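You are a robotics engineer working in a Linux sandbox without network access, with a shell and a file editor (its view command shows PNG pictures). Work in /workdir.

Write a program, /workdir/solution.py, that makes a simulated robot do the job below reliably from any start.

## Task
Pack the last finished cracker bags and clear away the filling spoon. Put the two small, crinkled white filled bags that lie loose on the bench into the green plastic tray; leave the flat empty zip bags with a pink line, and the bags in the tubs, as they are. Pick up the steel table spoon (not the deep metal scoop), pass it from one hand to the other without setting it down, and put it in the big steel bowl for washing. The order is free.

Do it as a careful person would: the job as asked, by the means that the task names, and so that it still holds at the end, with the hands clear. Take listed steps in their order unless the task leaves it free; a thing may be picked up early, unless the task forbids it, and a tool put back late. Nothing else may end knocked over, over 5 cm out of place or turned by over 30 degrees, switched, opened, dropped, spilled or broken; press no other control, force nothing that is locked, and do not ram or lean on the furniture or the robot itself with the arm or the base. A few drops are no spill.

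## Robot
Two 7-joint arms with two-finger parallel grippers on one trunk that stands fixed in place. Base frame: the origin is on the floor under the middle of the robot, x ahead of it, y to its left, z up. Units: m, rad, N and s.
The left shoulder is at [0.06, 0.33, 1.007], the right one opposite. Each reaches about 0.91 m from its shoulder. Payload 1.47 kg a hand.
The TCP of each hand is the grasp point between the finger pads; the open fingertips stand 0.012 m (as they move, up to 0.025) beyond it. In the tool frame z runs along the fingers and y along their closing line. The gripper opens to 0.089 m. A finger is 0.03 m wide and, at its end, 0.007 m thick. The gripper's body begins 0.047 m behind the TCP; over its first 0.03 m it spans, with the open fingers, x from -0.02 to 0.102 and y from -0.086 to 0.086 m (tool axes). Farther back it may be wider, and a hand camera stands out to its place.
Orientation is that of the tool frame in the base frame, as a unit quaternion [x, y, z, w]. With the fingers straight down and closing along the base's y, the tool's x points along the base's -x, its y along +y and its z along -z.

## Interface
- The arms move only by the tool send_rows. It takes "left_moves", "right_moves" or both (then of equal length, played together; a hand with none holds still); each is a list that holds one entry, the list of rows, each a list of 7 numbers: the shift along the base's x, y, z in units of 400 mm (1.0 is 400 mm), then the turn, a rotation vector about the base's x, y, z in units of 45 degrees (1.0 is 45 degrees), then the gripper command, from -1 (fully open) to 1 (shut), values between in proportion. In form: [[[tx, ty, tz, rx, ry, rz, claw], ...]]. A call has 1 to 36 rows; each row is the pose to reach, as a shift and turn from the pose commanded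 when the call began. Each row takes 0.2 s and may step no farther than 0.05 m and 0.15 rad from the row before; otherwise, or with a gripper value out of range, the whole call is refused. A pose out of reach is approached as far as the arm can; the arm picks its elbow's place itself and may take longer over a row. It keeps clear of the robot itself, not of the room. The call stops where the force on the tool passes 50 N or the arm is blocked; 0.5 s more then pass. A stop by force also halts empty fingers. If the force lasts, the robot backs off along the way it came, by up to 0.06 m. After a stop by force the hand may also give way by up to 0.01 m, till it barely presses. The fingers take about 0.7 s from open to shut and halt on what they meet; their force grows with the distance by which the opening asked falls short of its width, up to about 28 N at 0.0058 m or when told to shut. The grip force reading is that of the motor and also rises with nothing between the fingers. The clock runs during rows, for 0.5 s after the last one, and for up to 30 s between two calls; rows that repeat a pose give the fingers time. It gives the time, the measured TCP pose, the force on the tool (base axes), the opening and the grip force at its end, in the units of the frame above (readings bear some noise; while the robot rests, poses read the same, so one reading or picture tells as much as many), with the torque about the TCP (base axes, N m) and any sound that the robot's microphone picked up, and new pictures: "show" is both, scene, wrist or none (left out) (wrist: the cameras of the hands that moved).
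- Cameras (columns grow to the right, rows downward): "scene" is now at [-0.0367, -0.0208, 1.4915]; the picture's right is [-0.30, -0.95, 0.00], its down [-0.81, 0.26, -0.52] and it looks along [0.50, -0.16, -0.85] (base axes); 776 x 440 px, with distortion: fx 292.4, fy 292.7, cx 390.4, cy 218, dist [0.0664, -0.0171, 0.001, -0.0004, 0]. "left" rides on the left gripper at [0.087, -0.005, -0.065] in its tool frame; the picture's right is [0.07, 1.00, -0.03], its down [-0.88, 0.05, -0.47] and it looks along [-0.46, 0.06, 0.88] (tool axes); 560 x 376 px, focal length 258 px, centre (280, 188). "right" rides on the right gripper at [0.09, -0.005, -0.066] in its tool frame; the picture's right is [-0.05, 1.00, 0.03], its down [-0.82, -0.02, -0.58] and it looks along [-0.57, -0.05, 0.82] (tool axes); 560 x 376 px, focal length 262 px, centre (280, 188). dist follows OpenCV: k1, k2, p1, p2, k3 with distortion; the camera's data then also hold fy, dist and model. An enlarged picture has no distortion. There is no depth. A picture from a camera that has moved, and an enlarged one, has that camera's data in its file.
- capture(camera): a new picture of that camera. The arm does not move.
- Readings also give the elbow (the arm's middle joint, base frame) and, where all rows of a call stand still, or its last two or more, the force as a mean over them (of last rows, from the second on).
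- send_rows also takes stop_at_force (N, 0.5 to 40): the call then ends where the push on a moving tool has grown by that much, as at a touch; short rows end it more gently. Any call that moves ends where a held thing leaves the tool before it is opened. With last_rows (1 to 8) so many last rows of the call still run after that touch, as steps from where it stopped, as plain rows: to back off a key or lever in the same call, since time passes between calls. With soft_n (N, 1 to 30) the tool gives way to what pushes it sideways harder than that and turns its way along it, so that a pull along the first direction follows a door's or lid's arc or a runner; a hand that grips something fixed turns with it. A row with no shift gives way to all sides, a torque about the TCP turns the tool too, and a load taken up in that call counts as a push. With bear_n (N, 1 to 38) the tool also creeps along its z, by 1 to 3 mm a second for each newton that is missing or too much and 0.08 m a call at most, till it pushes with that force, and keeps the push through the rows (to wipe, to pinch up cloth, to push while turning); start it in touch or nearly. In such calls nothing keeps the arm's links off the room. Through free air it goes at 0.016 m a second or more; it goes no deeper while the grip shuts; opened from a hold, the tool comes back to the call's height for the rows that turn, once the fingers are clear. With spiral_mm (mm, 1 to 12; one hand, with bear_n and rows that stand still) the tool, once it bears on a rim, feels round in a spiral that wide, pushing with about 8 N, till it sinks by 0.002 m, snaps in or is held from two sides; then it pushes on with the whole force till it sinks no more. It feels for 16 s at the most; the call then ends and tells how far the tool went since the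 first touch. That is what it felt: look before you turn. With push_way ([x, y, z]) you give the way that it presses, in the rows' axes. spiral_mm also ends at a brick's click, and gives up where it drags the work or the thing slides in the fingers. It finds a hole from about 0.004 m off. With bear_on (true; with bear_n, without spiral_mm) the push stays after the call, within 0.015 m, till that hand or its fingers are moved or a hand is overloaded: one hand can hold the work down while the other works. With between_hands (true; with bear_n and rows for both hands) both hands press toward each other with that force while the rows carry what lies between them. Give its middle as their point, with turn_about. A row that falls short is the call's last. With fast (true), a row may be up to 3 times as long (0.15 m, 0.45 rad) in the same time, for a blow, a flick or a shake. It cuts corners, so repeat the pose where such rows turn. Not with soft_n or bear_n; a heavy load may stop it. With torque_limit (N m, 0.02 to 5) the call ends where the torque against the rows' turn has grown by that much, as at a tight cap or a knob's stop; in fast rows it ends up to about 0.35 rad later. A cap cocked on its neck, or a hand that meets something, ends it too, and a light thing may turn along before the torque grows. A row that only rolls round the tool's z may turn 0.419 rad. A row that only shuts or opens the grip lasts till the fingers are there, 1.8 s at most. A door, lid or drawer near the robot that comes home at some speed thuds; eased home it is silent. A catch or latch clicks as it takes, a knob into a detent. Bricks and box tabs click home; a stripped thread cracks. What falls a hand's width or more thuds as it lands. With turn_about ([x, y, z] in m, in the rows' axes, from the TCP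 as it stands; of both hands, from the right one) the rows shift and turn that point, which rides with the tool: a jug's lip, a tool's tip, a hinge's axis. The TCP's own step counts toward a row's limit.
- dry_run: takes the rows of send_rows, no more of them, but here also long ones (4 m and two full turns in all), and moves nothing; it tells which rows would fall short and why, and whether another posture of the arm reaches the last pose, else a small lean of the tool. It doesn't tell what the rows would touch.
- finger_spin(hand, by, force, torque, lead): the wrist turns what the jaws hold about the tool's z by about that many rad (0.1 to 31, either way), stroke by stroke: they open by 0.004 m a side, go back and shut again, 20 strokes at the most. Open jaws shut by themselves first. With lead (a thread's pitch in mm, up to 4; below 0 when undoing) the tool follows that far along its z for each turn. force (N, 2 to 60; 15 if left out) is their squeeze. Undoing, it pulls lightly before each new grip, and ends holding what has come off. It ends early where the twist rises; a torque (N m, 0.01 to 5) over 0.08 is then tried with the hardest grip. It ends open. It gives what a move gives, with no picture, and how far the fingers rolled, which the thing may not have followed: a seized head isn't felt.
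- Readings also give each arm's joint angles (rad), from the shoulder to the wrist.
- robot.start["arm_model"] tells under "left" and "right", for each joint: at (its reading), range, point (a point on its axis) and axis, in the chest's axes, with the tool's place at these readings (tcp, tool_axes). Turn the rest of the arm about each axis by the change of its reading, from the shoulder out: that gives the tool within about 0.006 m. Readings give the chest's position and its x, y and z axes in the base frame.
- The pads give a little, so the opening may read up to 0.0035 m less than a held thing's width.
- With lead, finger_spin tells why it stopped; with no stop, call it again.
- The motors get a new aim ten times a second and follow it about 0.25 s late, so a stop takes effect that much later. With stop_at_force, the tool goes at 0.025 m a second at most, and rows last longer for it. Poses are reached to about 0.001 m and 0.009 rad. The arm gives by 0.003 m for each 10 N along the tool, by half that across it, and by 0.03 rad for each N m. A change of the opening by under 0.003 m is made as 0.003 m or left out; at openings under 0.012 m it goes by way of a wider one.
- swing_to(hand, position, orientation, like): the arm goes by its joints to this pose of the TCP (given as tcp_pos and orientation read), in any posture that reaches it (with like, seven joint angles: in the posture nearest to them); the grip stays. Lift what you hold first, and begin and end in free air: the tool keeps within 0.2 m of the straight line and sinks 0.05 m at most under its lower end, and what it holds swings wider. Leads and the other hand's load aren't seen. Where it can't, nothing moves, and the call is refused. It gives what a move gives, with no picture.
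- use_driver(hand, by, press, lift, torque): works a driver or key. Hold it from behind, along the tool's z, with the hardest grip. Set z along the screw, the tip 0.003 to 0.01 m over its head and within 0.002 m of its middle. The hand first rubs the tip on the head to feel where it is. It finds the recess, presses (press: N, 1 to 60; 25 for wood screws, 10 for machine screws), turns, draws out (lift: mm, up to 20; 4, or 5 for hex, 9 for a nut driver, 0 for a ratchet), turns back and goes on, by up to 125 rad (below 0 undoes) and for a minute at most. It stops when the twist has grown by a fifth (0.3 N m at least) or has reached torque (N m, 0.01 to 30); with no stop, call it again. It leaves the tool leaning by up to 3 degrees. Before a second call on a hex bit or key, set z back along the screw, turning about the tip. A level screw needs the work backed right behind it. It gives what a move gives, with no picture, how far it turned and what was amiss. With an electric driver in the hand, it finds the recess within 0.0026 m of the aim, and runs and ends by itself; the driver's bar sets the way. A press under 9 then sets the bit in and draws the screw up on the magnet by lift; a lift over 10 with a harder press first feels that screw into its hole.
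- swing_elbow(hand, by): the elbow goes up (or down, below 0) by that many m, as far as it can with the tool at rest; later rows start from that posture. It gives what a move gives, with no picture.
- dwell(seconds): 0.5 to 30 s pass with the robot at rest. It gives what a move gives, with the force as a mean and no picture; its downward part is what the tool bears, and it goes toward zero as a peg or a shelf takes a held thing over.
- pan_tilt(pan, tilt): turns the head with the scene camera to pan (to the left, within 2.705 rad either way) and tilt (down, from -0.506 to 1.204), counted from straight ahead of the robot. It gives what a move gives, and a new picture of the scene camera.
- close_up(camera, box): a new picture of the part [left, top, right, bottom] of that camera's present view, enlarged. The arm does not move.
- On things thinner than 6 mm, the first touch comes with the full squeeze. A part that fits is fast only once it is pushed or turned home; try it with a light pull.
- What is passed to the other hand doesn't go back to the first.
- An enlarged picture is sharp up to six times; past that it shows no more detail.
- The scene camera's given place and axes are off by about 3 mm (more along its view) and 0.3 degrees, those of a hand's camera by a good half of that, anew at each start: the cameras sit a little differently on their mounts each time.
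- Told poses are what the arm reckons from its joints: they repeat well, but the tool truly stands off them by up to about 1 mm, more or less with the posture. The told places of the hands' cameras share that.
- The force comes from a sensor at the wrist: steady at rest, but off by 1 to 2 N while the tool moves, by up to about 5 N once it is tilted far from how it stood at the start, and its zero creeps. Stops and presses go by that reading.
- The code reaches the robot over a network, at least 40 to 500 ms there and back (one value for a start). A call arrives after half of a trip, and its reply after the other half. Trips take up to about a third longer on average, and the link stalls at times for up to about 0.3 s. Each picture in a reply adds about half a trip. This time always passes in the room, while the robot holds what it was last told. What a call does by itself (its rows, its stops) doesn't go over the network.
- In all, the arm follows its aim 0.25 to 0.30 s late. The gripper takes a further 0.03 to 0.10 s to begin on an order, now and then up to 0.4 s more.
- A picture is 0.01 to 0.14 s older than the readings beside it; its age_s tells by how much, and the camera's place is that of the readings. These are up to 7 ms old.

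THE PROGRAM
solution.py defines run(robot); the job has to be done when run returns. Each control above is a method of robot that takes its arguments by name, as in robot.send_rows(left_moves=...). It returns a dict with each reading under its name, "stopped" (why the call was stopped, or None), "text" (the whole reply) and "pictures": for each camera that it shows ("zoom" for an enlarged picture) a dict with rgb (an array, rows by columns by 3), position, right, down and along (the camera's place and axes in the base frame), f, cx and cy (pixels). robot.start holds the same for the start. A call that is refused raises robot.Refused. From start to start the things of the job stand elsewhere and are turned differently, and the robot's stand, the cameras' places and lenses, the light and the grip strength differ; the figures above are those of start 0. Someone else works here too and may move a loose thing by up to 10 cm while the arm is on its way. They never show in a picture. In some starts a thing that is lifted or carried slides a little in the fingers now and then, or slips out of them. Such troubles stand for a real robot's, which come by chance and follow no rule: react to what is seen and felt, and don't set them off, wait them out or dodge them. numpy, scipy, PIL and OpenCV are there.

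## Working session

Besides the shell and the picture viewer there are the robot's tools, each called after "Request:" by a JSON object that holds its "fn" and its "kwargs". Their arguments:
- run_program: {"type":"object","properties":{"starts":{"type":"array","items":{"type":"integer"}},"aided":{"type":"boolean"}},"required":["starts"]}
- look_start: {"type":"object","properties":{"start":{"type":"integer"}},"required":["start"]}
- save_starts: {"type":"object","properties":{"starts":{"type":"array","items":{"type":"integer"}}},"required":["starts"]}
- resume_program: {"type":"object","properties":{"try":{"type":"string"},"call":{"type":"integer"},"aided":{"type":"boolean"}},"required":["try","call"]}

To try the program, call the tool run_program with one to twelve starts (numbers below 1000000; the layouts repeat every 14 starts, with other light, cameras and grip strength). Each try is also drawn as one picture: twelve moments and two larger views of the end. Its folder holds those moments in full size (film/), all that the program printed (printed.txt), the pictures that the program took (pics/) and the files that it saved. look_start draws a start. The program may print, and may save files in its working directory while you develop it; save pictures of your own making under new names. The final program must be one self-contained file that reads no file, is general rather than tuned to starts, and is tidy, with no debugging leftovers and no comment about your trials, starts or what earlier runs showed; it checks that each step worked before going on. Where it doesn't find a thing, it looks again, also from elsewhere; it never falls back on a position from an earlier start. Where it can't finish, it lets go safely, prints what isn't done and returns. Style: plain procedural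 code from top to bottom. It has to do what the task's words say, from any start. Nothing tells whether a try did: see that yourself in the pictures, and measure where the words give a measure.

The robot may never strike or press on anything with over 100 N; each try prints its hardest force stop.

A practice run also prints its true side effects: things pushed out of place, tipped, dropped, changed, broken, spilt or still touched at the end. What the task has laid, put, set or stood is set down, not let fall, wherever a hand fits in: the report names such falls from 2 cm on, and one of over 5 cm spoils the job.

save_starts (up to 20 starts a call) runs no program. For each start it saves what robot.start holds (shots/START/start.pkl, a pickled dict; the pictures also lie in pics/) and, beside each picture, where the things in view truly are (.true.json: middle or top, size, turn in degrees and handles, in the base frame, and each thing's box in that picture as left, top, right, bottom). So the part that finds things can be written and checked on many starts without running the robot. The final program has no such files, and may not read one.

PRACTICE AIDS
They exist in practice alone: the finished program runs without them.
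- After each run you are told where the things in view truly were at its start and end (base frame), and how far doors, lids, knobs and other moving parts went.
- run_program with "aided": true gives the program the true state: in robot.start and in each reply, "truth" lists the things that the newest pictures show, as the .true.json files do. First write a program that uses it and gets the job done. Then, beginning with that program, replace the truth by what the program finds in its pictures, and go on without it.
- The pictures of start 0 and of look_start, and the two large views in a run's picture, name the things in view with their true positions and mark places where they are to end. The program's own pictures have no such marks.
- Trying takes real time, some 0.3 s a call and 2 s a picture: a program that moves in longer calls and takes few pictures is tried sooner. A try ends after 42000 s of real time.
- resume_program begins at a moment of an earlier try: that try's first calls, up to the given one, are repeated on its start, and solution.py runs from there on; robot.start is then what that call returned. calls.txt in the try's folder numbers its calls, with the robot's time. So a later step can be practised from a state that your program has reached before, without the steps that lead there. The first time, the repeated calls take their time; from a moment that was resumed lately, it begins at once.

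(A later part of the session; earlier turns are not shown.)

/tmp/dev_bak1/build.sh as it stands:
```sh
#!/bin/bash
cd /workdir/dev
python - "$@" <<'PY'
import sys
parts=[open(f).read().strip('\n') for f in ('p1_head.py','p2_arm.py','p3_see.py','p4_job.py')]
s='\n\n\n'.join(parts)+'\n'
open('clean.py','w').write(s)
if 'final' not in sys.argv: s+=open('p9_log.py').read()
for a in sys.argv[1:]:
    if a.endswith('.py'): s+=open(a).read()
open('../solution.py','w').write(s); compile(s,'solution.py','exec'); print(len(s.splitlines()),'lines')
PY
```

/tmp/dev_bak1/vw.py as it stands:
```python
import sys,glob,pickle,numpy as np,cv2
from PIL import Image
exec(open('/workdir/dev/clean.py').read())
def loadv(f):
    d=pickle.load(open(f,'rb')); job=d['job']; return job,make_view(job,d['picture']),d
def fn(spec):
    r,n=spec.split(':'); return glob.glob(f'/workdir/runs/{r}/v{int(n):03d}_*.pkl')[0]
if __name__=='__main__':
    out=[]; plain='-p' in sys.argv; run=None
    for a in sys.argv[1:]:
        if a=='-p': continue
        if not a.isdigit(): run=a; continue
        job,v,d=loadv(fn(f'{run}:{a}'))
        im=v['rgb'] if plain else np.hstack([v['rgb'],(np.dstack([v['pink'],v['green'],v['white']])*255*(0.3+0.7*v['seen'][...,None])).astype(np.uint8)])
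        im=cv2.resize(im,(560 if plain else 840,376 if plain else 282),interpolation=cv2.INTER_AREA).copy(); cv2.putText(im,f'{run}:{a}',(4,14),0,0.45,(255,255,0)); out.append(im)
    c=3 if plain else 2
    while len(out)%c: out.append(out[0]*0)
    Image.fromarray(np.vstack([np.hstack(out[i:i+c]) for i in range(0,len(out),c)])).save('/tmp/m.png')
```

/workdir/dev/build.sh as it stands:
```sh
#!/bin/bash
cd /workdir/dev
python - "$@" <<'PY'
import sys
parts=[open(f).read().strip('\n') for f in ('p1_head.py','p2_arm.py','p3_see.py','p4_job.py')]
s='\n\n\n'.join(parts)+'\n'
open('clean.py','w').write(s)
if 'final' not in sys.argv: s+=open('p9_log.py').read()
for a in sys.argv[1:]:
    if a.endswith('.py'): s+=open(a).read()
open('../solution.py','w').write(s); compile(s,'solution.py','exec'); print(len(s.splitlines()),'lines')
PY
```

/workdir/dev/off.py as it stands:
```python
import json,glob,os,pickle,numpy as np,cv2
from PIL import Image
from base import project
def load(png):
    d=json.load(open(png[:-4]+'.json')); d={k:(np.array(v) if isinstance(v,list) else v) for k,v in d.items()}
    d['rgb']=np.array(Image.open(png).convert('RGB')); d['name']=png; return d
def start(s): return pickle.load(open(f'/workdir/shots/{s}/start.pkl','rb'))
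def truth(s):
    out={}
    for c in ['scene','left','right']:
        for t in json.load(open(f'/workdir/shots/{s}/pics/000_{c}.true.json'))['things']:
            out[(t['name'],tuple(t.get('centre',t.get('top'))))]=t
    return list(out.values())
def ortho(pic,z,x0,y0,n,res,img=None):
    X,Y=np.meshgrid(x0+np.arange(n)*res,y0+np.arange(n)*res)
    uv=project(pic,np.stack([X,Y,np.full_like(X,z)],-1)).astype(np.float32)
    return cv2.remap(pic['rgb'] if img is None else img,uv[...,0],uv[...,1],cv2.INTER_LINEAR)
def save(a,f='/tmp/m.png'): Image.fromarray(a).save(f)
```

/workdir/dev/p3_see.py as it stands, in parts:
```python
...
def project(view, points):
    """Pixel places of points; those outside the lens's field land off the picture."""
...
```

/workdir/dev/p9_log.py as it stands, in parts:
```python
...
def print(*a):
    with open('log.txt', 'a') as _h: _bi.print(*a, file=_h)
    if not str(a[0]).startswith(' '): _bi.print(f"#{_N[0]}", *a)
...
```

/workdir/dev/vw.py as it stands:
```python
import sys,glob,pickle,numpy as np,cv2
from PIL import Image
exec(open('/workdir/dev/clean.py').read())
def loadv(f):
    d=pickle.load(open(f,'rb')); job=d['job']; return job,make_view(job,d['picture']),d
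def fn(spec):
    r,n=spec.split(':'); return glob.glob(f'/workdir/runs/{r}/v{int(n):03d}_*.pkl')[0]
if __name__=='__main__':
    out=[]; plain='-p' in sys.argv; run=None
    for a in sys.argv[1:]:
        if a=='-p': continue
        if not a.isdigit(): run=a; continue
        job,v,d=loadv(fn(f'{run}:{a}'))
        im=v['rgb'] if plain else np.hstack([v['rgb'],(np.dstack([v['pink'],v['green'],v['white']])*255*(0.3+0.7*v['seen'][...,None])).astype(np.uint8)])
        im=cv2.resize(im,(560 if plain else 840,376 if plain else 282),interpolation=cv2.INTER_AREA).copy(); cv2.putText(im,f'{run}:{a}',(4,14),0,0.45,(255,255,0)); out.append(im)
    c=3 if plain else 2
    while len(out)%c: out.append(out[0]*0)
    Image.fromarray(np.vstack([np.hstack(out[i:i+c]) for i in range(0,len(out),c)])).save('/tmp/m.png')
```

View /workdir/runs/023_start7/film.png

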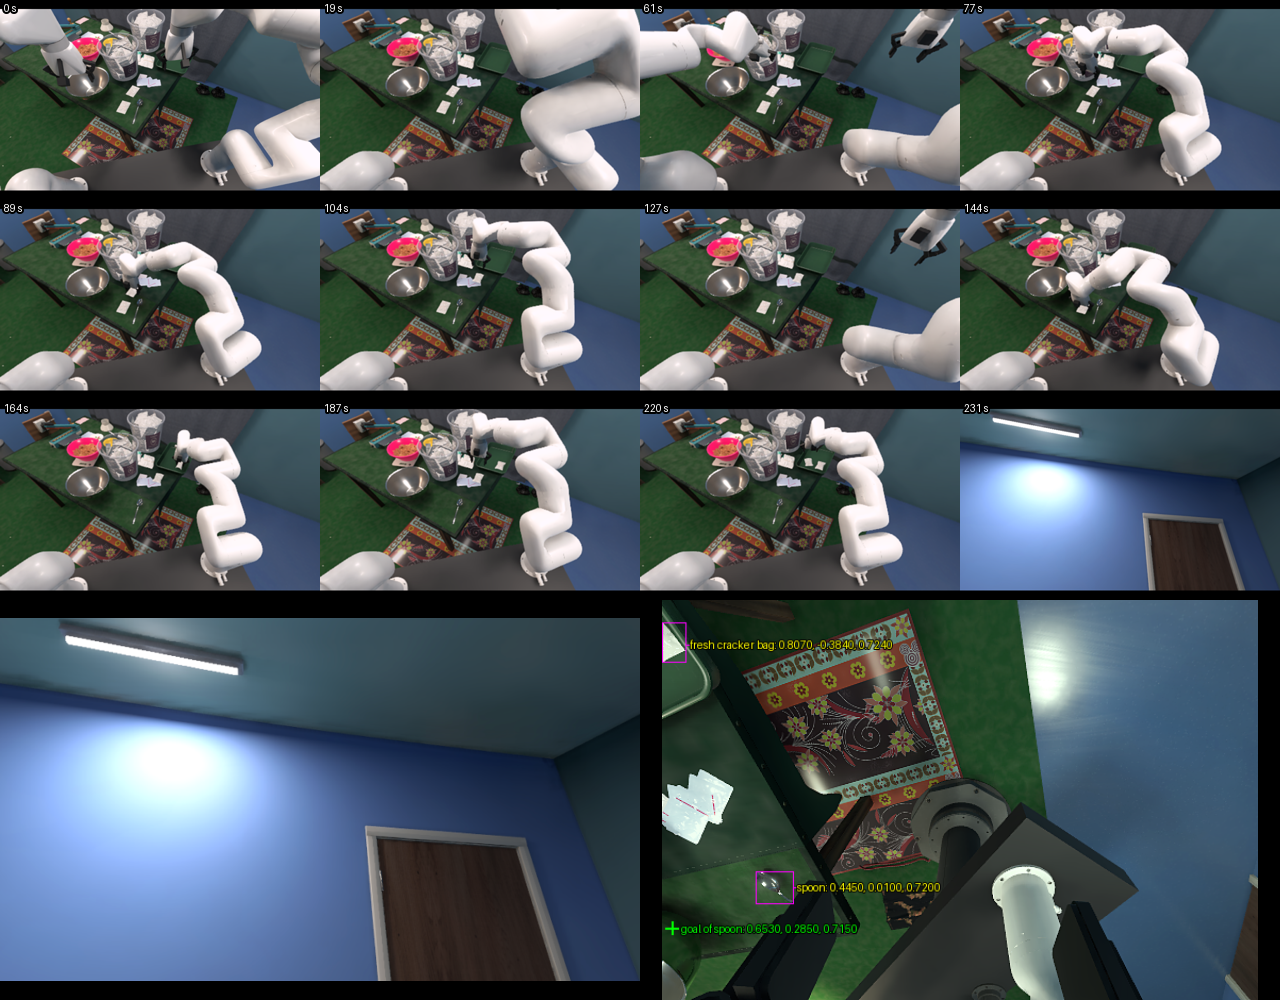

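```bash
cd /workdir/dev && export OMP_NUM_THREADS=1 OPENBLAS_NUM_THREADS=1; grep -n -B6 "0.862, -0.123" ../runs/023_start7/log.txt | cut -c1-120; grep -n -B6 "0.883, -0.207" ../runs/023_start1/log.txt | grep capture | cut -c1-120; cat t15.py
```

```text
136-  #68 t=178.3 send_rows  [travel<look_from_above<overview<count_packed] R rows 7 p[0.8237, -0.2461, 0.9864] w0.0888 
137-  #69 t=178.3 capture right [look<look_from_above<overview<count_packed<pack_bag]
138-      covered_in_tray (0.0s): 0.85
139-      count_packed (2.0s): (1, 690)
140-  #70 t=181.7 send_rows  [travel<look_from_above<overview<search<pack_bag] R rows 7 p[0.6019, -0.1582, 1.0275] w0.08
141-  #71 t=181.7 capture right [look<look_from_above<overview<search<pack_bag]
142:      find_loose (0.4s): ('bag', [([0.708, -0.18], 150, 0.8), ([0.862, -0.123], 68, 0.62)])
132-  #63 t=159.1 capture right [look<look_from_above<overview<count_packed<pack_bag]
137-  #66 t=163.2 capture right [look<look_from_above<overview<search<pack_bag]
import json,re
from vw import *
import vw
s=open('bak/p3_see_023.py').read(); ns=dict(vw.__dict__); exec(s[s.index('def bag_scores'):s.index('def head_distance')],ns); old=ns['bag_scores']; new=vw.bag_scores
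idx=json.load(open('/tmp/idx.json')); out=[]
fs=[f for f,v in idx.items() if 'pack_bag' in v['who'] and ('search' in v['who'] or 'aim' in v['who']) and f.split('/')[3][:3] in('018','020','022')][int(sys.argv[1])::2]
for f in fs:
    job,view,d=loadv(f); log=open(f.rsplit('/',1)[0]+'/log.txt').read()
    B=np.array([eval(c) for c in re.findall(r'TRUTH fresh cracker bag (\[.*?\])',log)]); B=B[B[:,2]<job['bench']+0.02]
    r=[]
    for fnc in (old,new):
        vw.bag_scores=fnc; H=find_loose(job,'bag',view,(job['tray']['place']+2*B[0])/3,0.3,0.3)
        r+=[max([h['score'] for h in H if apart(B,h['place']).min()>0.03],default=0),max([h['score'] for h in H if apart(B,h['place']).min()<0.03],default=np.nan)]
    out.append((*r,f))
pickle.dump(out,open(f'/tmp/t15_{sys.argv[1]}.pkl','wb'))
```

```bash
cd /workdir/dev && export OMP_NUM_THREADS=1 OPENBLAS_NUM_THREADS=1; cat > t16.py <<'E'
from vw import *
out=[]
for spec,pt in (('023_start7:71',(0.862,-0.123)),('023_start1:66',(0.883,-0.207))):
    job,v,d=loadv(fn(spec)); im=v['rgb'].copy()
    px=project(v,np.array([[pt[0],pt[1],job['bench']+0.01]]))[0]; cv2.circle(im,tuple(int(x) for x in px),8,(255,0,0),2); out.append(cv2.resize(im,None,fx=1.3,fy=1.3))
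    print([ (np.round(t['place'],3),round(t['radius'],3),round(t['rim'],3)) for t in job['tubs']], job['tray'])
Image.fromarray(np.hstack(out)).save('/tmp/m.png')
E
python t16.py
```

```text
[(array([0.822, 0.066, 0.712]), 0.133, np.float64(0.245)), (array([ 1.107, -0.159,  0.712]), np.float64(0.143), np.float64(0.265))] {'place': array([ 0.88457099, -0.37510253,  0.71187143]), 'size': array([0.34 , 0.241]), 'yaw': np.float64(2.548180707911721)}
[(array([ 0.859, -0.019,  0.716]), 0.133, np.float64(0.255)), (array([ 1.126, -0.262,  0.716]), np.float64(0.143), np.float64(0.265))] {'place': array([ 0.89540681, -0.46913091,  0.71590755]), 'size': array([0.34 , 0.241]), 'yaw': np.float64(2.5132741228718345)}
```

View /tmp/m.png

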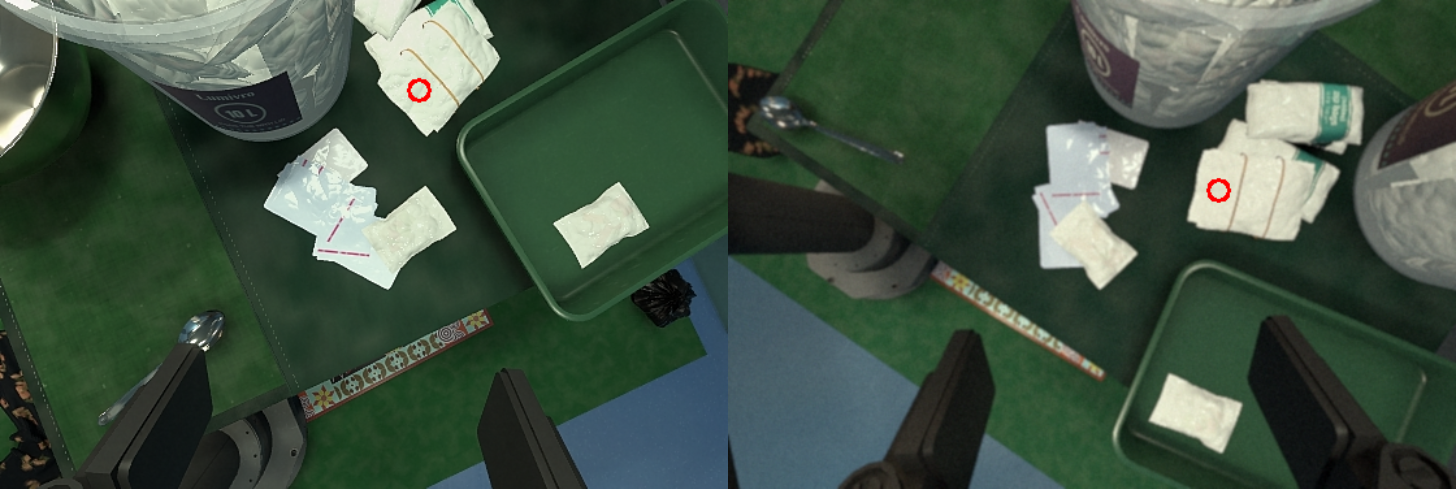

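```bash
cd /workdir/dev && export OMP_NUM_THREADS=1 OPENBLAS_NUM_THREADS=1; ./build.sh final; awk 'length>120{print FILENAME": "FNR": "length}' ../solution.py; python -m pyflakes ../solution.py 2>&1 | head; python - <<'E'
import ast,re
s=open('/workdir/solution.py').read(); t=ast.parse(s)
names=[]
for n in t.body:
    if isinstance(n,(ast.FunctionDef,ast.ClassDef)): names.append(n.name)
    elif isinstance(n,ast.Assign):
        for x in ast.walk(n.targets[0]):
            if isinstance(x,ast.Name): names.append(x.id)
for n in names:
    c=len(re.findall(r'\b'+n+r'\b',s))
    if c<2: print('unused',n)
print(len(names),len(set(names)))
# unused locals / args
for f in ast.walk(t):
    if isinstance(f,ast.FunctionDef):
        st={x.id for x in ast.walk(f) if isinstance(x,ast.Name) and isinstance(x.ctx,ast.Store)}|{a.arg for a in f.args.args}
        ld={x.id for x in ast.walk(f) if isinstance(x,ast.Name) and isinstance(x.ctx,ast.Load)}
        u=st-ld-{'_'}
        if u: print(f.name,u)
print(re.findall(r'truth|open\(|pickle|imwrite|save|sleep',s))
E
python mock.py 0 10 2>&1 | tail -n 12
```

```text
1403 lines
python3.13: No module named pyflakes
unused run
162 162
[]
  bowl left tool z [-0.03, -0.17, -0.98] spoon centre h 0.063 ends [0.017, 0.096, 0.089] [-0.011, -0.065, 0.033] gap [0.02]
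  rows 609 min gap -0.022 ['clear_spoon', 'fetch_spoon', 'hand_over', 'let_go', 'set_grip', 'set_grip'] 7.4s
start 10
  grasp lean 0 gap 0.037 q6 0.38
  bag left tray local [-0.0, -0.048] yaw 180 lean 0
  grasp lean 0 gap 0.037 q6 0.53
  bag left tray local [0.0, 0.048] yaw 180 lean 0
  grasp lean 0 gap 0.029 q6 0.61
  handover left n 691 cost 3.31 at [0.378, 0.322, 0.826] h 0.097 lean 32 giver z [0.0, 0.0, -1.0] taker z [-0.34, 0.41, -0.85] 0.4s
  trip to [0.431, 0.264, 0.829] tcp [[0.273, 1.023, 0.925], [0.273, 1.023, 0.925], [0.178, 0.697, 0.925], [0.403, 0.372, 0.925], [0.403, 0.372, 0.925]] turn 105 q [-1.14, -0.44, 0.69, 2.51, 0.77, 1.23, -0.62]
  bowl right tool z [0.27, 0.1, -0.96] spoon centre h 0.057 ends [-0.095, -0.034, 0.073] [0.064, 0.023, 0.037] gap [0.01]
  rows 934 min gap -0.022 ['clear_spoon', 'fetch_spoon', 'hand_over', 'let_go', 'set_grip', 'set_grip'] 8.7s
```

Request:
{"fn": "run_program", "kwargs": {"starts": [200,201,202,203,204,205,206,207,208,209,210,211]}}

```text
start 200: the program ran to its end; ended at 276 s after 93 calls; force stops 0; side effects: none; picture: runs/024_start200/film.png
truly, at the start (base frame, m): fresh cracker bag middle [0.338, -0.017, 0.733], turned -60.0 degrees; green tray top [0.911, -0.127, 0.727], turned -5.0 degrees; fresh cracker bag middle [0.558, -0.033, 0.733], turned 89.0 degrees; spoon middle [0.42, -0.106, 0.732], turned -180.0 degrees; mixing bowl top [0.393, 0.199, 0.727], turned 4.0 degrees; mixed cracker bag middle [0.573, 0.157, 0.888], turned -77.0 degrees; mixed cracker bag middle [0.593, 0.224, 0.911], turned -111.0 degrees; mixed cracker bag middle [0.631, 0.132, 0.92], turned 154.0 degrees; steel mixing bowl middle [0.393, 0.199, 0.785], turned 4.0 degrees; mixed cracker bag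 middle [0.631, 0.164, 0.911], turned -91.0 degrees; mixed cracker bag middle [0.635, 0.222, 0.917], turned -172.0 degrees; mixed cracker bag middle [0.602, 0.193, 0.863], turned -79.0 degrees; mixed cracker bag middle [0.585, 0.217, 0.854], turned -124.0 degrees; mixed cracker bag middle [0.64, 0.17, 0.892], turned 152.0 degrees; mixed cracker bag middle [0.618, 0.096, 0.876], turned -41.0 degrees; mixed cracker bag middle [0.584, 0.144, 0.824], turned -84.0 degrees
truly, at the end (base frame, m): fresh cracker bag middle [0.848, -0.168, 0.736]; green tray top [0.911, -0.127, 0.727], turned -5.0 degrees; fresh cracker bag middle [0.825, -0.074, 0.736]; spoon middle [0.387, 0.194, 0.772], turned 40.0 degrees; mixing bowl top [0.398, 0.203, 0.727], turned 3.0 degrees; kitchen scale tare button middle [0.509, 0.499, 0.742], slid to -0.0 (shut 0.0, open 0.002); pink bowl middle [0.625, 0.498, 0.783], turned -25.0 degrees
truly, parts that move: kitchen scale tare button slides from 0 (shut) to 2 (open) mm: -0 at the start, -0 to -0 on the way, -0 at the end

start 201: the program ran to its end; ended at 246 s after 99 calls; force stops 0; side effects: none; picture: runs/024_start201/film.png
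truly, at the start (base frame, m): fresh cracker bag middle [0.368, -0.048, 0.726], turned 135.0 degrees; green tray top [0.893, -0.125, 0.72], turned 0.0 degrees; fresh cracker bag middle [0.524, -0.03, 0.726], turned 90.0 degrees; spoon middle [0.392, -0.13, 0.725], turned 11.0 degrees; mixing bowl top [0.36, 0.207, 0.72], turned -5.0 degrees; mixed cracker bag middle [0.536, 0.161, 0.881], turned -76.0 degrees; mixed cracker bag middle [0.595, 0.137, 0.913], turned 155.0 degrees; mixed cracker bag middle [0.554, 0.228, 0.904], turned -109.0 degrees; mixed cracker bag middle [0.593, 0.169, 0.904], turned -90.0 degrees; mixed cracker bag middle [0.597, 0.227, 0.91], turned -170.0 degrees; mixed cracker bag middle [0.602, 0.175, 0.885], turned 153.0 degrees; mixed cracker bag middle [0.582, 0.1, 0.869], turned -40.0 degrees; mixed cracker bag middle [0.564, 0.197, 0.856], turned -78.0 degrees; mixed cracker bag middle [0.546, 0.221, 0.847], turned -122.0 degrees; mixed cracker bag middle [0.644, 0.149, 0.902], turned 4.0 degrees; mixed cracker bag middle [0.647, 0.089, 0.896], turned 61.0 degrees
truly, at the end (base frame, m): fresh cracker bag middle [0.803, -0.175, 0.728]; green tray top [0.893, -0.125, 0.72], turned 0.0 degrees; fresh cracker bag middle [0.836, -0.077, 0.728]; spoon middle [0.366, 0.226, 0.766], turned -100.0 degrees; mixing bowl top [0.36, 0.205, 0.72], turned -4.0 degrees; mixed cracker bag middle [0.554, 0.228, 0.904], turned -109.0 degrees; pink bowl middle [0.611, 0.535, 0.776], turned 60.0 degrees; mixed cracker bag middle [0.597, 0.227, 0.91], turned -170.0 degrees

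start 202: the program ran to its end; ended at 245 s after 93 calls; force stops 0; side effects: none; picture: runs/024_start202/film.png
truly, at the start (base frame, m): fresh cracker bag middle [0.417, -0.203, 0.721], turned 17.0 degrees; green tray top [0.907, -0.269, 0.715], turned 176.0 degrees; fresh cracker bag middle [0.53, -0.255, 0.721], turned -90.0 degrees; spoon middle [0.33, -0.133, 0.72], turned -91.0 degrees; mixing bowl top [0.426, 0.15, 0.715], turned -7.0 degrees; mixed cracker bag middle [0.591, 0.055, 0.877], turned -83.0 degrees; mixed cracker bag middle [0.618, 0.12, 0.9], turned -117.0 degrees; mixed cracker bag middle [0.647, 0.024, 0.909], turned 147.0 degrees; mixed cracker bag middle [0.649, 0.056, 0.899], turned -97.0 degrees; mixed cracker bag middle [0.66, 0.113, 0.905], turned -178.0 degrees; mixed cracker bag middle [0.624, 0.088, 0.851], turned -85.0 degrees; mixed cracker bag middle [0.659, 0.061, 0.88], turned 145.0 degrees; mixed cracker bag middle [0.609, 0.114, 0.842], turned -130.0 degrees; mixed cracker bag middle [0.629, -0.011, 0.864], turned -47.0 degrees; steel mixing bowl middle [0.426, 0.15, 0.774], turned -7.0 degrees; mixed cracker bag middle [0.697, 0.03, 0.898], turned -3.0 degrees
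truly, at the end (base frame, m): fresh cracker bag middle [0.814, -0.308, 0.724]; green tray top [0.907, -0.269, 0.715], turned 176.0 degrees; fresh cracker bag middle [0.819, -0.219, 0.724]; spoon middle [0.433, 0.166, 0.761], turned -95.0 degrees; mixing bowl top [0.425, 0.149, 0.715], turned -6.0 degrees
truly, parts that move: kitchen scale tare button slides from 0 (shut) to 2 (open) mm: -0 at the start, -0 to -0 on the way, -0 at the end

start 203: the program ran to its end; ended at 282 s after 97 calls; force stops 0; side effects: none; picture: runs/024_start203/film.png
truly, at the start (base frame, m): fresh cracker bag middle [0.487, 0.094, 0.721], turned 61.0 degrees; green tray top [0.885, -0.372, 0.715], turned -34.0 degrees; fresh cracker bag middle [0.611, 0.022, 0.721], turned -127.0 degrees; spoon middle [0.445, 0.01, 0.72], turned -24.0 degrees; mixing bowl top [0.653, 0.285, 0.715], turned -38.0 degrees
truly, at the end (base frame, m): fresh cracker bag middle [0.81, -0.381, 0.724]; green tray top [0.885, -0.372, 0.715], turned -34.0 degrees; fresh cracker bag middle [0.861, -0.309, 0.724]; spoon middle [0.643, 0.302, 0.76], turned -58.0 degrees; mixing bowl top [0.654, 0.284, 0.715], turned -39.0 degrees

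start 204: the program ran to its end; ended at 242 s after 94 calls; force stops 0; side effects: none; picture: runs/024_start204/film.png
truly, at the start (base frame, m): fresh cracker bag middle [0.446, 0.128, 0.735], turned 64.0 degrees; green tray top [0.799, -0.337, 0.729], turned -40.0 degrees; fresh cracker bag middle [0.514, -0.15, 0.735], turned 143.0 degrees; spoon middle [0.354, 0.008, 0.734], turned 117.0 degrees; mixing bowl top [0.65, 0.266, 0.729], turned -42.0 degrees; mixed cracker bag middle [0.727, 0.094, 0.89], turned -116.0 degrees; steel mixing bowl middle [0.65, 0.266, 0.787], turned -42.0 degrees; mixed cracker bag middle [0.757, 0.038, 0.922], turned 114.0 degrees; mixed cracker bag middle [0.723, 0.018, 0.878], turned -80.0 degrees
truly, at the end (base frame, m): fresh cracker bag middle [0.756, -0.242, 0.737]; green tray top [0.799, -0.337, 0.729], turned -40.0 degrees; fresh cracker bag middle [0.766, -0.378, 0.737]; spoon middle [0.648, 0.282, 0.773], turned -82.0 degrees; mixing bowl top [0.65, 0.266, 0.729], turned -42.0 degrees
truly, parts that move: kitchen scale tare button slides from 0 (shut) to 2 (open) mm: -0 at the start, -0 to -0 on the way, -0 at the end

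start 205: the program ran to its end; ended at 265 s after 96 calls; force stops 0; side effects: none; picture: runs/024_start205/film.png
truly, at the start (base frame, m): fresh cracker bag middle [0.382, -0.052, 0.721], turned 66.0 degrees; green tray top [0.878, -0.164, 0.715], turned 3.0 degrees; fresh cracker bag middle [0.528, -0.058, 0.721], turned -88.0 degrees; spoon middle [0.394, -0.193, 0.72], turned -14.0 degrees; mixing bowl top [0.355, 0.149, 0.715], turned -8.0 degrees; mixed cracker bag middle [0.55, 0.173, 0.899], turned -107.0 degrees; mixed cracker bag middle [0.534, 0.105, 0.877], turned -74.0 degrees; mixed cracker bag middle [0.592, 0.173, 0.905], turned -168.0 degrees; mixed cracker bag middle [0.591, 0.116, 0.899], turned -88.0 degrees; mixed cracker bag middle [0.594, 0.083, 0.909], turned 157.0 degrees; mixed cracker bag middle [0.542, 0.166, 0.842], turned -120.0 degrees; mixed cracker bag middle [0.561, 0.142, 0.851], turned -76.0 degrees; mixed cracker bag middle [0.6, 0.122, 0.88], turned 155.0 degrees; mixed cracker bag middle [0.616, 0.22, 0.878], turned -164.0 degrees; mixed cracker bag middle [0.585, 0.128, 0.832], turned -180.0 degrees; mixed cracker bag middle [0.621, 0.099, 0.859], turned -109.0 degrees
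truly, at the end (base frame, m): fresh cracker bag middle [0.791, -0.213, 0.724]; green tray top [0.878, -0.164, 0.715], turned 3.0 degrees; fresh cracker bag middle [0.793, -0.113, 0.724]; spoon middle [0.369, 0.159, 0.762], turned -114.0 degrees; mixing bowl top [0.354, 0.145, 0.715], turned -8.0 degrees

start 206: the program ran to its end; ended at 353 s after 112 calls; force stops 0; side effects: none; picture: runs/024_start206/film.png
truly, at the start (base frame, m): fresh cracker bag middle [0.228, 0.648, 0.739], turned 93.0 degrees; green tray top [0.581, 0.376, 0.733], turned -41.0 degrees; fresh cracker bag middle [0.368, 0.693, 0.739], turned 72.0 degrees; spoon middle [0.178, 0.83, 0.738], turned 47.0 degrees
truly, at the end (base frame, m): fresh cracker bag middle [0.613, 0.408, 0.742]; green tray top [0.581, 0.376, 0.733], turned -41.0 degrees; fresh cracker bag middle [0.552, 0.34, 0.742]; spoon middle [0.451, 0.962, 0.779], turned 140.0 degrees; mixing bowl top [0.438, 0.977, 0.733], turned -26.0 degrees; mixed cracker bag middle [0.552, 0.681, 0.909], turned 20.0 degrees; mixed cracker bag middle [0.563, 0.663, 0.87], turned 157.0 degrees; mixed cracker bag middle [0.544, 0.751, 0.927], turned 114.0 degrees; mixed cracker bag middle [0.511, 0.732, 0.882], turned -81.0 degrees; mixed cracker bag middle [0.589, 0.728, 0.916], turned -37.0 degrees; mixed cracker bag middle [0.632, 0.656, 0.913], turned 19.0 degrees; mixed cracker bag middle [0.619, 0.705, 0.926], turned 103.0 degrees; mixed cracker bag middle [0.516, 0.808, 0.895], turned -117.0 degrees; mixed cracker bag middle [0.582, 0.707, 0.844], turned 41.0 degrees; mixed cracker bag middle [0.656, 0.747, 0.941], turned -42.0 degrees; empty zip bag middle [0.445, 0.546, 0.73], its own corners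 [[0.41, 0.501, 0.73], [0.472, 0.496, 0.73], [0.479, 0.588, 0.731], [0.417, 0.593, 0.729]], 100% lying open

start 207: the program ran to its end; ended at 298 s after 110 calls; force stops 0; side effects: none; picture: runs/024_start207/film.png
truly, at the start (base frame, m): fresh cracker bag middle [0.446, 0.579, 0.74], turned -47.0 degrees; green tray top [0.705, 0.205, 0.734], turned -39.0 degrees; fresh cracker bag middle [0.488, 0.469, 0.74], turned -45.0 degrees; spoon middle [0.286, 0.53, 0.738], turned 45.0 degrees; mixing bowl top [0.542, 0.804, 0.734], turned -52.0 degrees; mixed cracker bag middle [0.624, 0.559, 0.883], turned -79.0 degrees; mixed cracker bag middle [0.657, 0.579, 0.927], turned 115.0 degrees; mixed cracker bag middle [0.667, 0.51, 0.91], turned 21.0 degrees; mixed cracker bag middle [0.627, 0.635, 0.895], turned -115.0 degrees; mixed cracker bag middle [0.676, 0.605, 0.918], turned -130.0 degrees; mixed cracker bag middle [0.678, 0.492, 0.87], turned 159.0 degrees; mixed cracker bag middle [0.703, 0.557, 0.916], turned -36.0 degrees; mixed cracker bag middle [0.689, 0.573, 0.878], turned -151.0 degrees; mixed cracker bag middle [0.628, 0.618, 0.83], turned -122.0 degrees; mixed cracker bag middle [0.724, 0.547, 0.895], turned -74.0 degrees; mixed cracker bag middle [0.672, 0.645, 0.87], turned -118.0 degrees
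truly, at the end (base frame, m): fresh cracker bag middle [0.679, 0.17, 0.742]; green tray top [0.705, 0.205, 0.734], turned -39.0 degrees; fresh cracker bag middle [0.739, 0.241, 0.742]; spoon middle [0.562, 0.78, 0.779], turned 106.0 degrees; mixing bowl top [0.55, 0.805, 0.734], turned -51.0 degrees; mixed cracker bag middle [0.657, 0.579, 0.927], turned 115.0 degrees; mixed cracker bag middle [0.624, 0.559, 0.883], turned -79.0 degrees; mixed cracker bag middle [0.627, 0.635, 0.895], turned -115.0 degrees; mixed cracker bag middle [0.667, 0.51, 0.91], turned 21.0 degrees; mixed cracker bag middle [0.676, 0.605, 0.918], turned -130.0 degrees; mixed cracker bag middle [0.703, 0.557, 0.916], turned -36.0 degrees; mixed cracker bag middle [0.678, 0.492, 0.87], turned 159.0 degrees; mixed cracker bag middle [0.627, 0.618, 0.83], turned -122.0 degrees; mixed cracker bag middle [0.684, 0.675, 0.918], turned -149.0 degrees; mixed cracker bag middle [0.672, 0.645, 0.87], turned -118.0 degrees; mixed cracker bag middle [0.733, 0.535, 0.927], turned 105.0 degrees

start 208: the program ran to its end; ended at 252 s after 96 calls; force stops 0; side effects: none; picture: runs/024_start208/film.png
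truly, at the start (base frame, m): fresh cracker bag middle [0.388, 0.01, 0.723], turned 46.0 degrees; green tray top [0.862, -0.097, 0.717], turned 3.0 degrees; fresh cracker bag middle [0.512, -0.024, 0.723], turned 93.0 degrees; spoon middle [0.345, -0.147, 0.722], turned 168.0 degrees; mixing bowl top [0.332, 0.218, 0.717], turned 2.0 degrees; mixed cracker bag middle [0.528, 0.235, 0.902], turned -106.0 degrees; mixed cracker bag middle [0.513, 0.167, 0.879], turned -73.0 degrees; mixed cracker bag middle [0.574, 0.146, 0.911], turned 158.0 degrees; mixed cracker bag middle [0.57, 0.178, 0.902], turned -87.0 degrees; mixed cracker bag middle [0.571, 0.237, 0.907], turned -168.0 degrees; mixed cracker bag middle [0.579, 0.185, 0.882], turned 156.0 degrees; mixed cracker bag middle [0.54, 0.205, 0.853], turned -75.0 degrees; mixed cracker bag middle [0.521, 0.228, 0.845], turned -120.0 degrees; mixed cracker bag middle [0.563, 0.109, 0.866], turned -37.0 degrees; mixed cracker bag middle [0.622, 0.161, 0.9], turned 7.0 degrees; mixed cracker bag middle [0.601, 0.163, 0.862], turned -108.0 degrees
truly, at the end (base frame, m): fresh cracker bag middle [0.803, -0.144, 0.726]; green tray top [0.862, -0.097, 0.717], turned 3.0 degrees; fresh cracker bag middle [0.77, -0.051, 0.726]; spoon middle [0.344, 0.241, 0.762], turned -117.0 degrees; mixing bowl top [0.332, 0.217, 0.717], turned 2.0 degrees; kitchen scale tare button middle [0.468, 0.467, 0.733], slid to -0.0 (shut 0.0, open 0.002); mixed cracker bag middle [0.528, 0.235, 0.902], turned -106.0 degrees; pink bowl middle [0.584, 0.478, 0.774], turned -19.0 degrees; mixed cracker bag middle [0.594, 0.283, 0.88], turned -163.0 degrees; mixed cracker bag middle [0.571, 0.237, 0.907], turned -168.0 degrees
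truly, parts that move: kitchen scale tare button slides from 0 (shut) to 2 (open) mm: -0 at the start, -0 to -0 on the way, -0 at the end

start 209: the program ran to its end; ended at 245 s after 96 calls; force stops 0; side effects: none; picture: runs/024_start209/film.png
truly, at the start (base frame, m): fresh cracker bag middle [0.656, 0.099, 0.723], turned -76.0 degrees; green tray top [0.928, -0.373, 0.717], turned 142.0 degrees; fresh cracker bag middle [0.719, 0.0, 0.723], turned 43.0 degrees; spoon middle [0.51, 0.068, 0.722], turned -46.0 degrees
truly, at the end (base frame, m): fresh cracker bag middle [0.85, -0.374, 0.727]; green tray top [0.928, -0.373, 0.717], turned 142.0 degrees; fresh cracker bag middle [0.883, -0.28, 0.726]; spoon middle [0.791, 0.312, 0.762], turned -43.0 degrees; mixing bowl top [0.802, 0.296, 0.717], turned 35.0 degrees

start 210: the program ran to its end; ended at 276 s after 106 calls; force stops 0; side effects: none; picture: runs/024_start210/film.png
truly, at the start (base frame, m): fresh cracker bag middle [0.439, -0.039, 0.733], turned 15.0 degrees; green tray top [0.894, -0.175, 0.727], turned -1.0 degrees; fresh cracker bag middle [0.545, -0.049, 0.733], turned -91.0 degrees; spoon middle [0.428, -0.177, 0.732], turned -13.0 degrees; mixing bowl top [0.393, 0.162, 0.727], turned -13.0 degrees; mixed cracker bag middle [0.589, 0.184, 0.911], turned -111.0 degrees; mixed cracker bag middle [0.569, 0.117, 0.888], turned -78.0 degrees; mixed cracker bag middle [0.626, 0.124, 0.911], turned -92.0 degrees; mixed cracker bag middle [0.632, 0.182, 0.917], turned -172.0 degrees; mixed cracker bag middle [0.627, 0.092, 0.92], turned 153.0 degrees; mixed cracker bag middle [0.581, 0.177, 0.854], turned -124.0 degrees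; mixed cracker bag middle [0.598, 0.153, 0.863], turned -80.0 degrees; mixed cracker bag middle [0.635, 0.13, 0.892], turned 151.0 degrees; steel mixing bowl middle [0.393, 0.162, 0.785], turned -13.0 degrees; mixed cracker bag middle [0.659, 0.226, 0.89], turned -168.0 degrees; mixed cracker bag middle [0.613, 0.055, 0.876], turned -41.0 degrees
truly, at the end (base frame, m): fresh cracker bag middle [0.8, -0.225, 0.736]; green tray top [0.894, -0.175, 0.727], turned -1.0 degrees; fresh cracker bag middle [0.833, -0.127, 0.735]; spoon middle [0.393, 0.146, 0.772], turned 110.0 degrees; mixing bowl top [0.392, 0.164, 0.727], turned -13.0 degrees
Trouble: the spoon is not where it seemed to be.

start 211: the program ran to its end; ended at 271 s after 97 calls; force stops 0; side effects: none; picture: runs/024_start211/film.png
truly, at the start (base frame, m): fresh cracker bag middle [0.568, 0.039, 0.726], turned 59.0 degrees; green tray top [0.89, -0.469, 0.72], turned -36.0 degrees; fresh cracker bag middle [0.615, -0.069, 0.726], turned 119.0 degrees; spoon middle [0.43, -0.023, 0.725], turned 146.0 degrees; mixing bowl top [0.718, 0.225, 0.72], turned -59.0 degrees
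truly, at the end (base frame, m): fresh cracker bag middle [0.866, -0.396, 0.728]; green tray top [0.89, -0.469, 0.72], turned -36.0 degrees; fresh cracker bag middle [0.785, -0.462, 0.729]; spoon middle [0.717, 0.232, 0.764], turned -58.0 degrees; mixing bowl top [0.721, 0.221, 0.72], turned -60.0 degrees
```

```bash
cd /workdir/dev && cat > chk.py <<'E'
import numpy as np
def chk(D):
    for s,(b1,b2,t,yaw,sp,bw) in D.items():
        c,n=np.cos(np.radians(yaw)),np.sin(np.radians(yaw)); R=np.array([[c,n],[-n,c]])
        L=[np.round(R@(np.array(b[:2])-t[:2]),3).tolist()+[round(b[2]-t[2],3)] for b in (b1,b2)]
        ok=all(abs(l[0])<0.155-0.03 and abs(l[1])<0.106-0.03 and l[2]<0.03 for l in L)
        r=np.hypot(sp[0]-bw[0],sp[1]-bw[1]); print(s,L,'spoon r %.3f h %.3f'%(r,sp[2]-bw[2]),ok and r<0.05 and sp[2]-bw[2]<0.07)
if __name__=='__main__': chk({
200:([0.848,-0.168,0.736],[0.825,-0.074,0.736],[0.911,-0.127,0.727],-5,[0.387,0.194,0.772],[0.398,0.203,0.727]),
201:([0.803,-0.175,0.728],[0.836,-0.077,0.728],[0.893,-0.125,0.72],0,[0.366,0.226,0.766],[0.36,0.205,0.72]),
202:([0.814,-0.308,0.724],[0.819,-0.219,0.724],[0.907,-0.269,0.715],176,[0.433,0.166,0.761],[0.425,0.149,0.715]),
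203:([0.81,-0.381,0.724],[0.861,-0.309,0.724],[0.885,-0.372,0.715],-34,[0.643,0.302,0.76],[0.654,0.284,0.715]),
204:([0.756,-0.242,0.737],[0.766,-0.378,0.737],[0.799,-0.337,0.729],-40,[0.648,0.282,0.773],[0.65,0.266,0.729]),
205:([0.791,-0.213,0.724],[0.793,-0.113,0.724],[0.878,-0.164,0.715],3,[0.369,0.159,0.762],[0.354,0.145,0.715]),
206:([0.613,0.408,0.742],[0.552,0.34,0.742],[0.581,0.376,0.733],-41,[0.451,0.962,0.779],[0.438,0.977,0.733]),
207:([0.679,0.17,0.742],[0.739,0.241,0.742],[0.705,0.205,0.734],-39,[0.562,0.78,0.779],[0.55,0.805,0.734]),
208:([0.803,-0.144,0.726],[0.77,-0.051,0.726],[0.862,-0.097,0.717],3,[0.344,0.241,0.762],[0.332,0.217,0.717]),
209:([0.85,-0.374,0.727],[0.883,-0.28,0.726],[0.928,-0.373,0.717],142,[0.791,0.312,0.762],[0.802,0.296,0.717]),
210:([0.8,-0.225,0.736],[0.833,-0.127,0.735],[0.894,-0.175,0.727],-1,[0.393,0.146,0.772],[0.392,0.164,0.727]),
211:([0.866,-0.396,0.728],[0.785,-0.462,0.729],[0.89,-0.469,0.72],-36,[0.717,0.232,0.764],[0.721,0.221,0.72])})
E
python chk.py; ls ../runs/024_start210 ../runs/024_start210/film; ls ../runs/024_start210/pics | head -70 | tr '\n' ' '; sed -n '55,106p' ../runs/024_start210/calls.txt | cut -c1-130
```

```text
200 [[-0.059, -0.046, 0.009], [-0.09, 0.045, 0.009]] spoon r 0.014 h 0.045 True
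201 [[-0.09, -0.05, 0.008], [-0.057, 0.048, 0.008]] spoon r 0.022 h 0.046 True
202 [[0.09, 0.045, 0.009], [0.091, -0.044, 0.009]] spoon r 0.019 h 0.046 True
203 [[-0.057, -0.049, 0.009], [-0.055, 0.039, 0.009]] spoon r 0.021 h 0.045 True
204 [[-0.094, 0.045, 0.008], [0.001, -0.053, 0.008]] spoon r 0.016 h 0.044 True
205 [[-0.089, -0.044, 0.009], [-0.082, 0.055, 0.009]] spoon r 0.021 h 0.047 True
206 [[0.003, 0.045, 0.009], [0.002, -0.046, 0.009]] spoon r 0.020 h 0.046 True
207 [[0.002, -0.044, 0.008], [0.004, 0.049, 0.008]] spoon r 0.028 h 0.045 True
208 [[-0.061, -0.044, 0.009], [-0.089, 0.051, 0.009]] spoon r 0.027 h 0.045 True
209 [[0.061, 0.049, 0.01], [0.093, -0.046, 0.009]] spoon r 0.019 h 0.045 True
210 [[-0.093, -0.052, 0.009], [-0.062, 0.047, 0.008]] spoon r 0.018 h 0.045 True
211 [[-0.062, 0.045, 0.008], [-0.089, -0.056, 0.009]] spoon r 0.012 h 0.044 True
../runs/024_start210:
calls.txt
film
film.png
pics
printed.txt
solution.py

../runs/024_start210/film:
00_0s.png
01_19s.png
02_64s.png
03_77s.png
04_91s.png
05_111s.png
06_129s.png
07_155s.png
08_178s.png
09_200s.png
10_248s.png
11_276s.png
000_left.json 000_left.png 000_right.json 000_right.png 000_scene.json 000_scene.png 007_right.json 007_right.png 010_right.json 010_right.png 014_left.json 014_left.png 018_right.json 018_right.png 024_right.json 024_right.png 026_right.json 026_right.png 031_right.json 031_right.png 035_right.json 035_right.png 037_right.json 037_right.png 048_right.json 048_right.png 051_right.json 051_right.png 054_right.json 054_right.png 057_right.json 057_right.png 062_right.json 062_right.png 065_right.json 065_right.png 068_right.json 068_right.png 077_right.json 077_right.png 080_right.json 080_right.png 084_right.json 084_right.png 087_right.json 087_right.png 090_right.json 090_right.png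 093_right.json 093_right.png 096_right.json 096_right.png 098_right.json 098_right.png 104_right.json 104_right.png 109_right.json 109_right.png 122_left.json 122_left.png 129_left.json 129_left.png 55 154.8 s send_rows
56 156.4 s send_rows
57 159.0 s send_rows
58 160.3 s send_rows
59 162.2 s send_rows
60 162.5 s capture
61 167.3 s send_rows
62 167.5 s capture
63 171.2 s send_rows
64 173.2 s send_rows
65 175.1 s swing_to
66 175.3 s capture
67 178.5 s send_rows
68 178.7 s capture
69 181.9 s send_rows
70 184.4 s send_rows
71 184.6 s capture
72 188.1 s send_rows
73 188.3 s capture
74 191.6 s send_rows
75 193.6 s send_rows
76 193.8 s capture
77 196.9 s send_rows
78 197.1 s capture
79 200.4 s send_rows
80 203.8 s send_rows
81 204.8 s send_rows
82 206.4 s send_rows
83 206.6 s capture
84 209.0 s send_rows
85 210.7 s send_rows
86 213.7 s send_rows
87 213.9 s capture
88 222.4 s send_rows
89 224.5 s swing_to
90 228.1 s send_rows
91 229.7 s send_rows
92 231.3 s send_rows
93 233.3 s send_rows
94 236.9 s send_rows
95 238.7 s swing_to
96 248.2 s send_rows
97 250.0 s send_rows
98 250.2 s capture
99 253.3 s send_rows
100 261.3 s send_rows
101 263.6 s send_rows
102 265.0 s send_rows
103 269.7 s send_rows
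104 270.0 s capture
105 274.2 s send_rows
106 276.0 s swing_to
```

View /workdir/runs/024_start210/film.png

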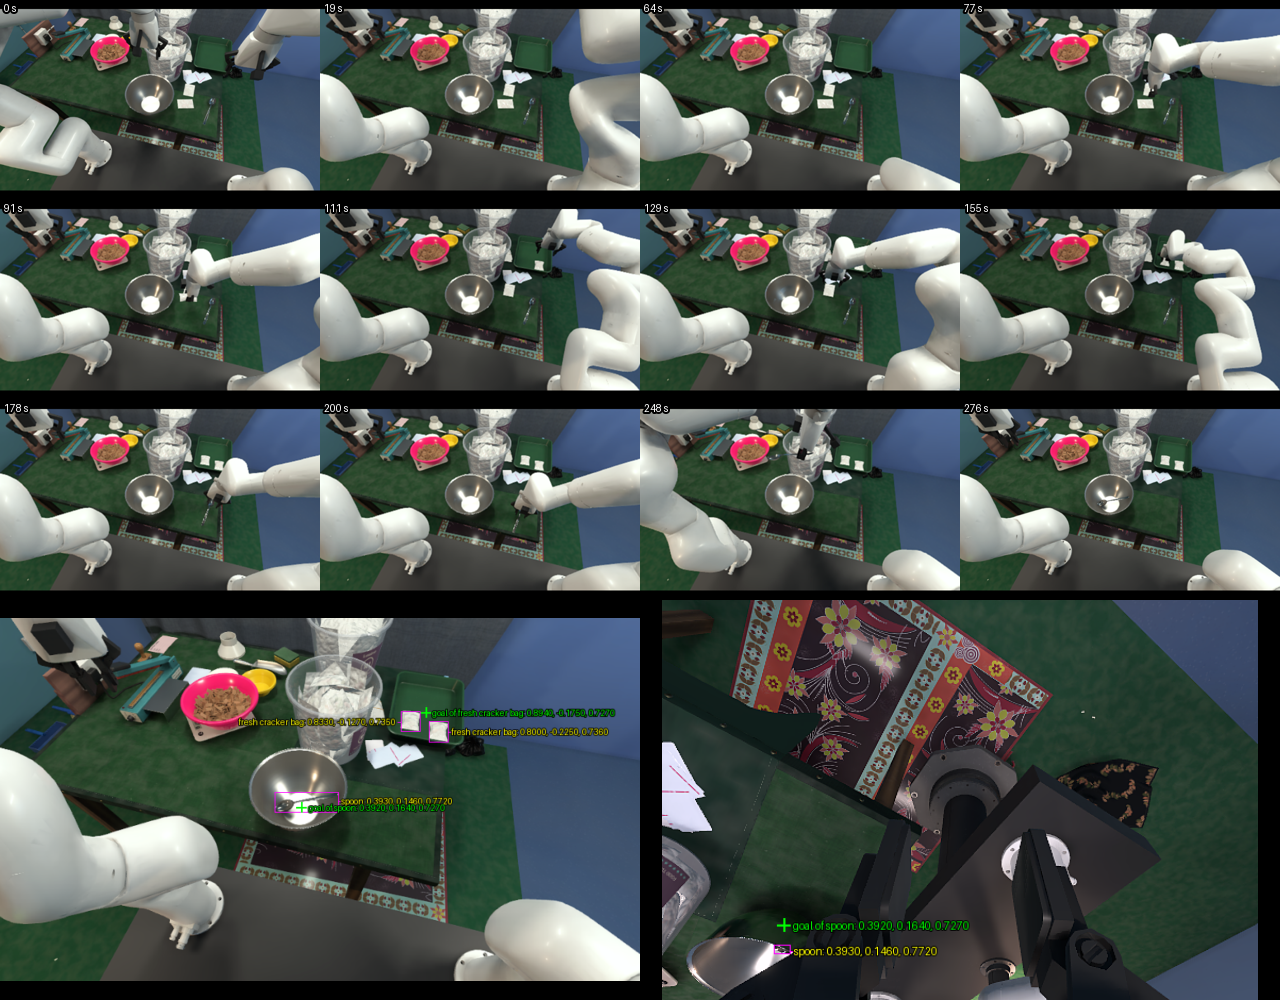

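```bash
cd /workdir/dev && cat > mont.py <<'E'
import sys,glob,numpy as np,cv2
from PIL import Image
out=[]
for f in sys.argv[1:]:
    im=cv2.resize(np.array(Image.open(f).convert('RGB')),(560,376)).copy(); cv2.putText(im,f.split('runs/')[-1],(4,14),0,0.45,(255,255,0)); out.append(im)
while len(out)%3: out.append(out[0]*0)
Image.fromarray(np.vstack([np.hstack(out[i:i+3]) for i in range(0,len(out),3)])).save('/tmp/m.png')
E
python mont.py ../runs/024_start210/pics/{080,084,087,090,093,096}_right.png
```

```text
(no output)
```

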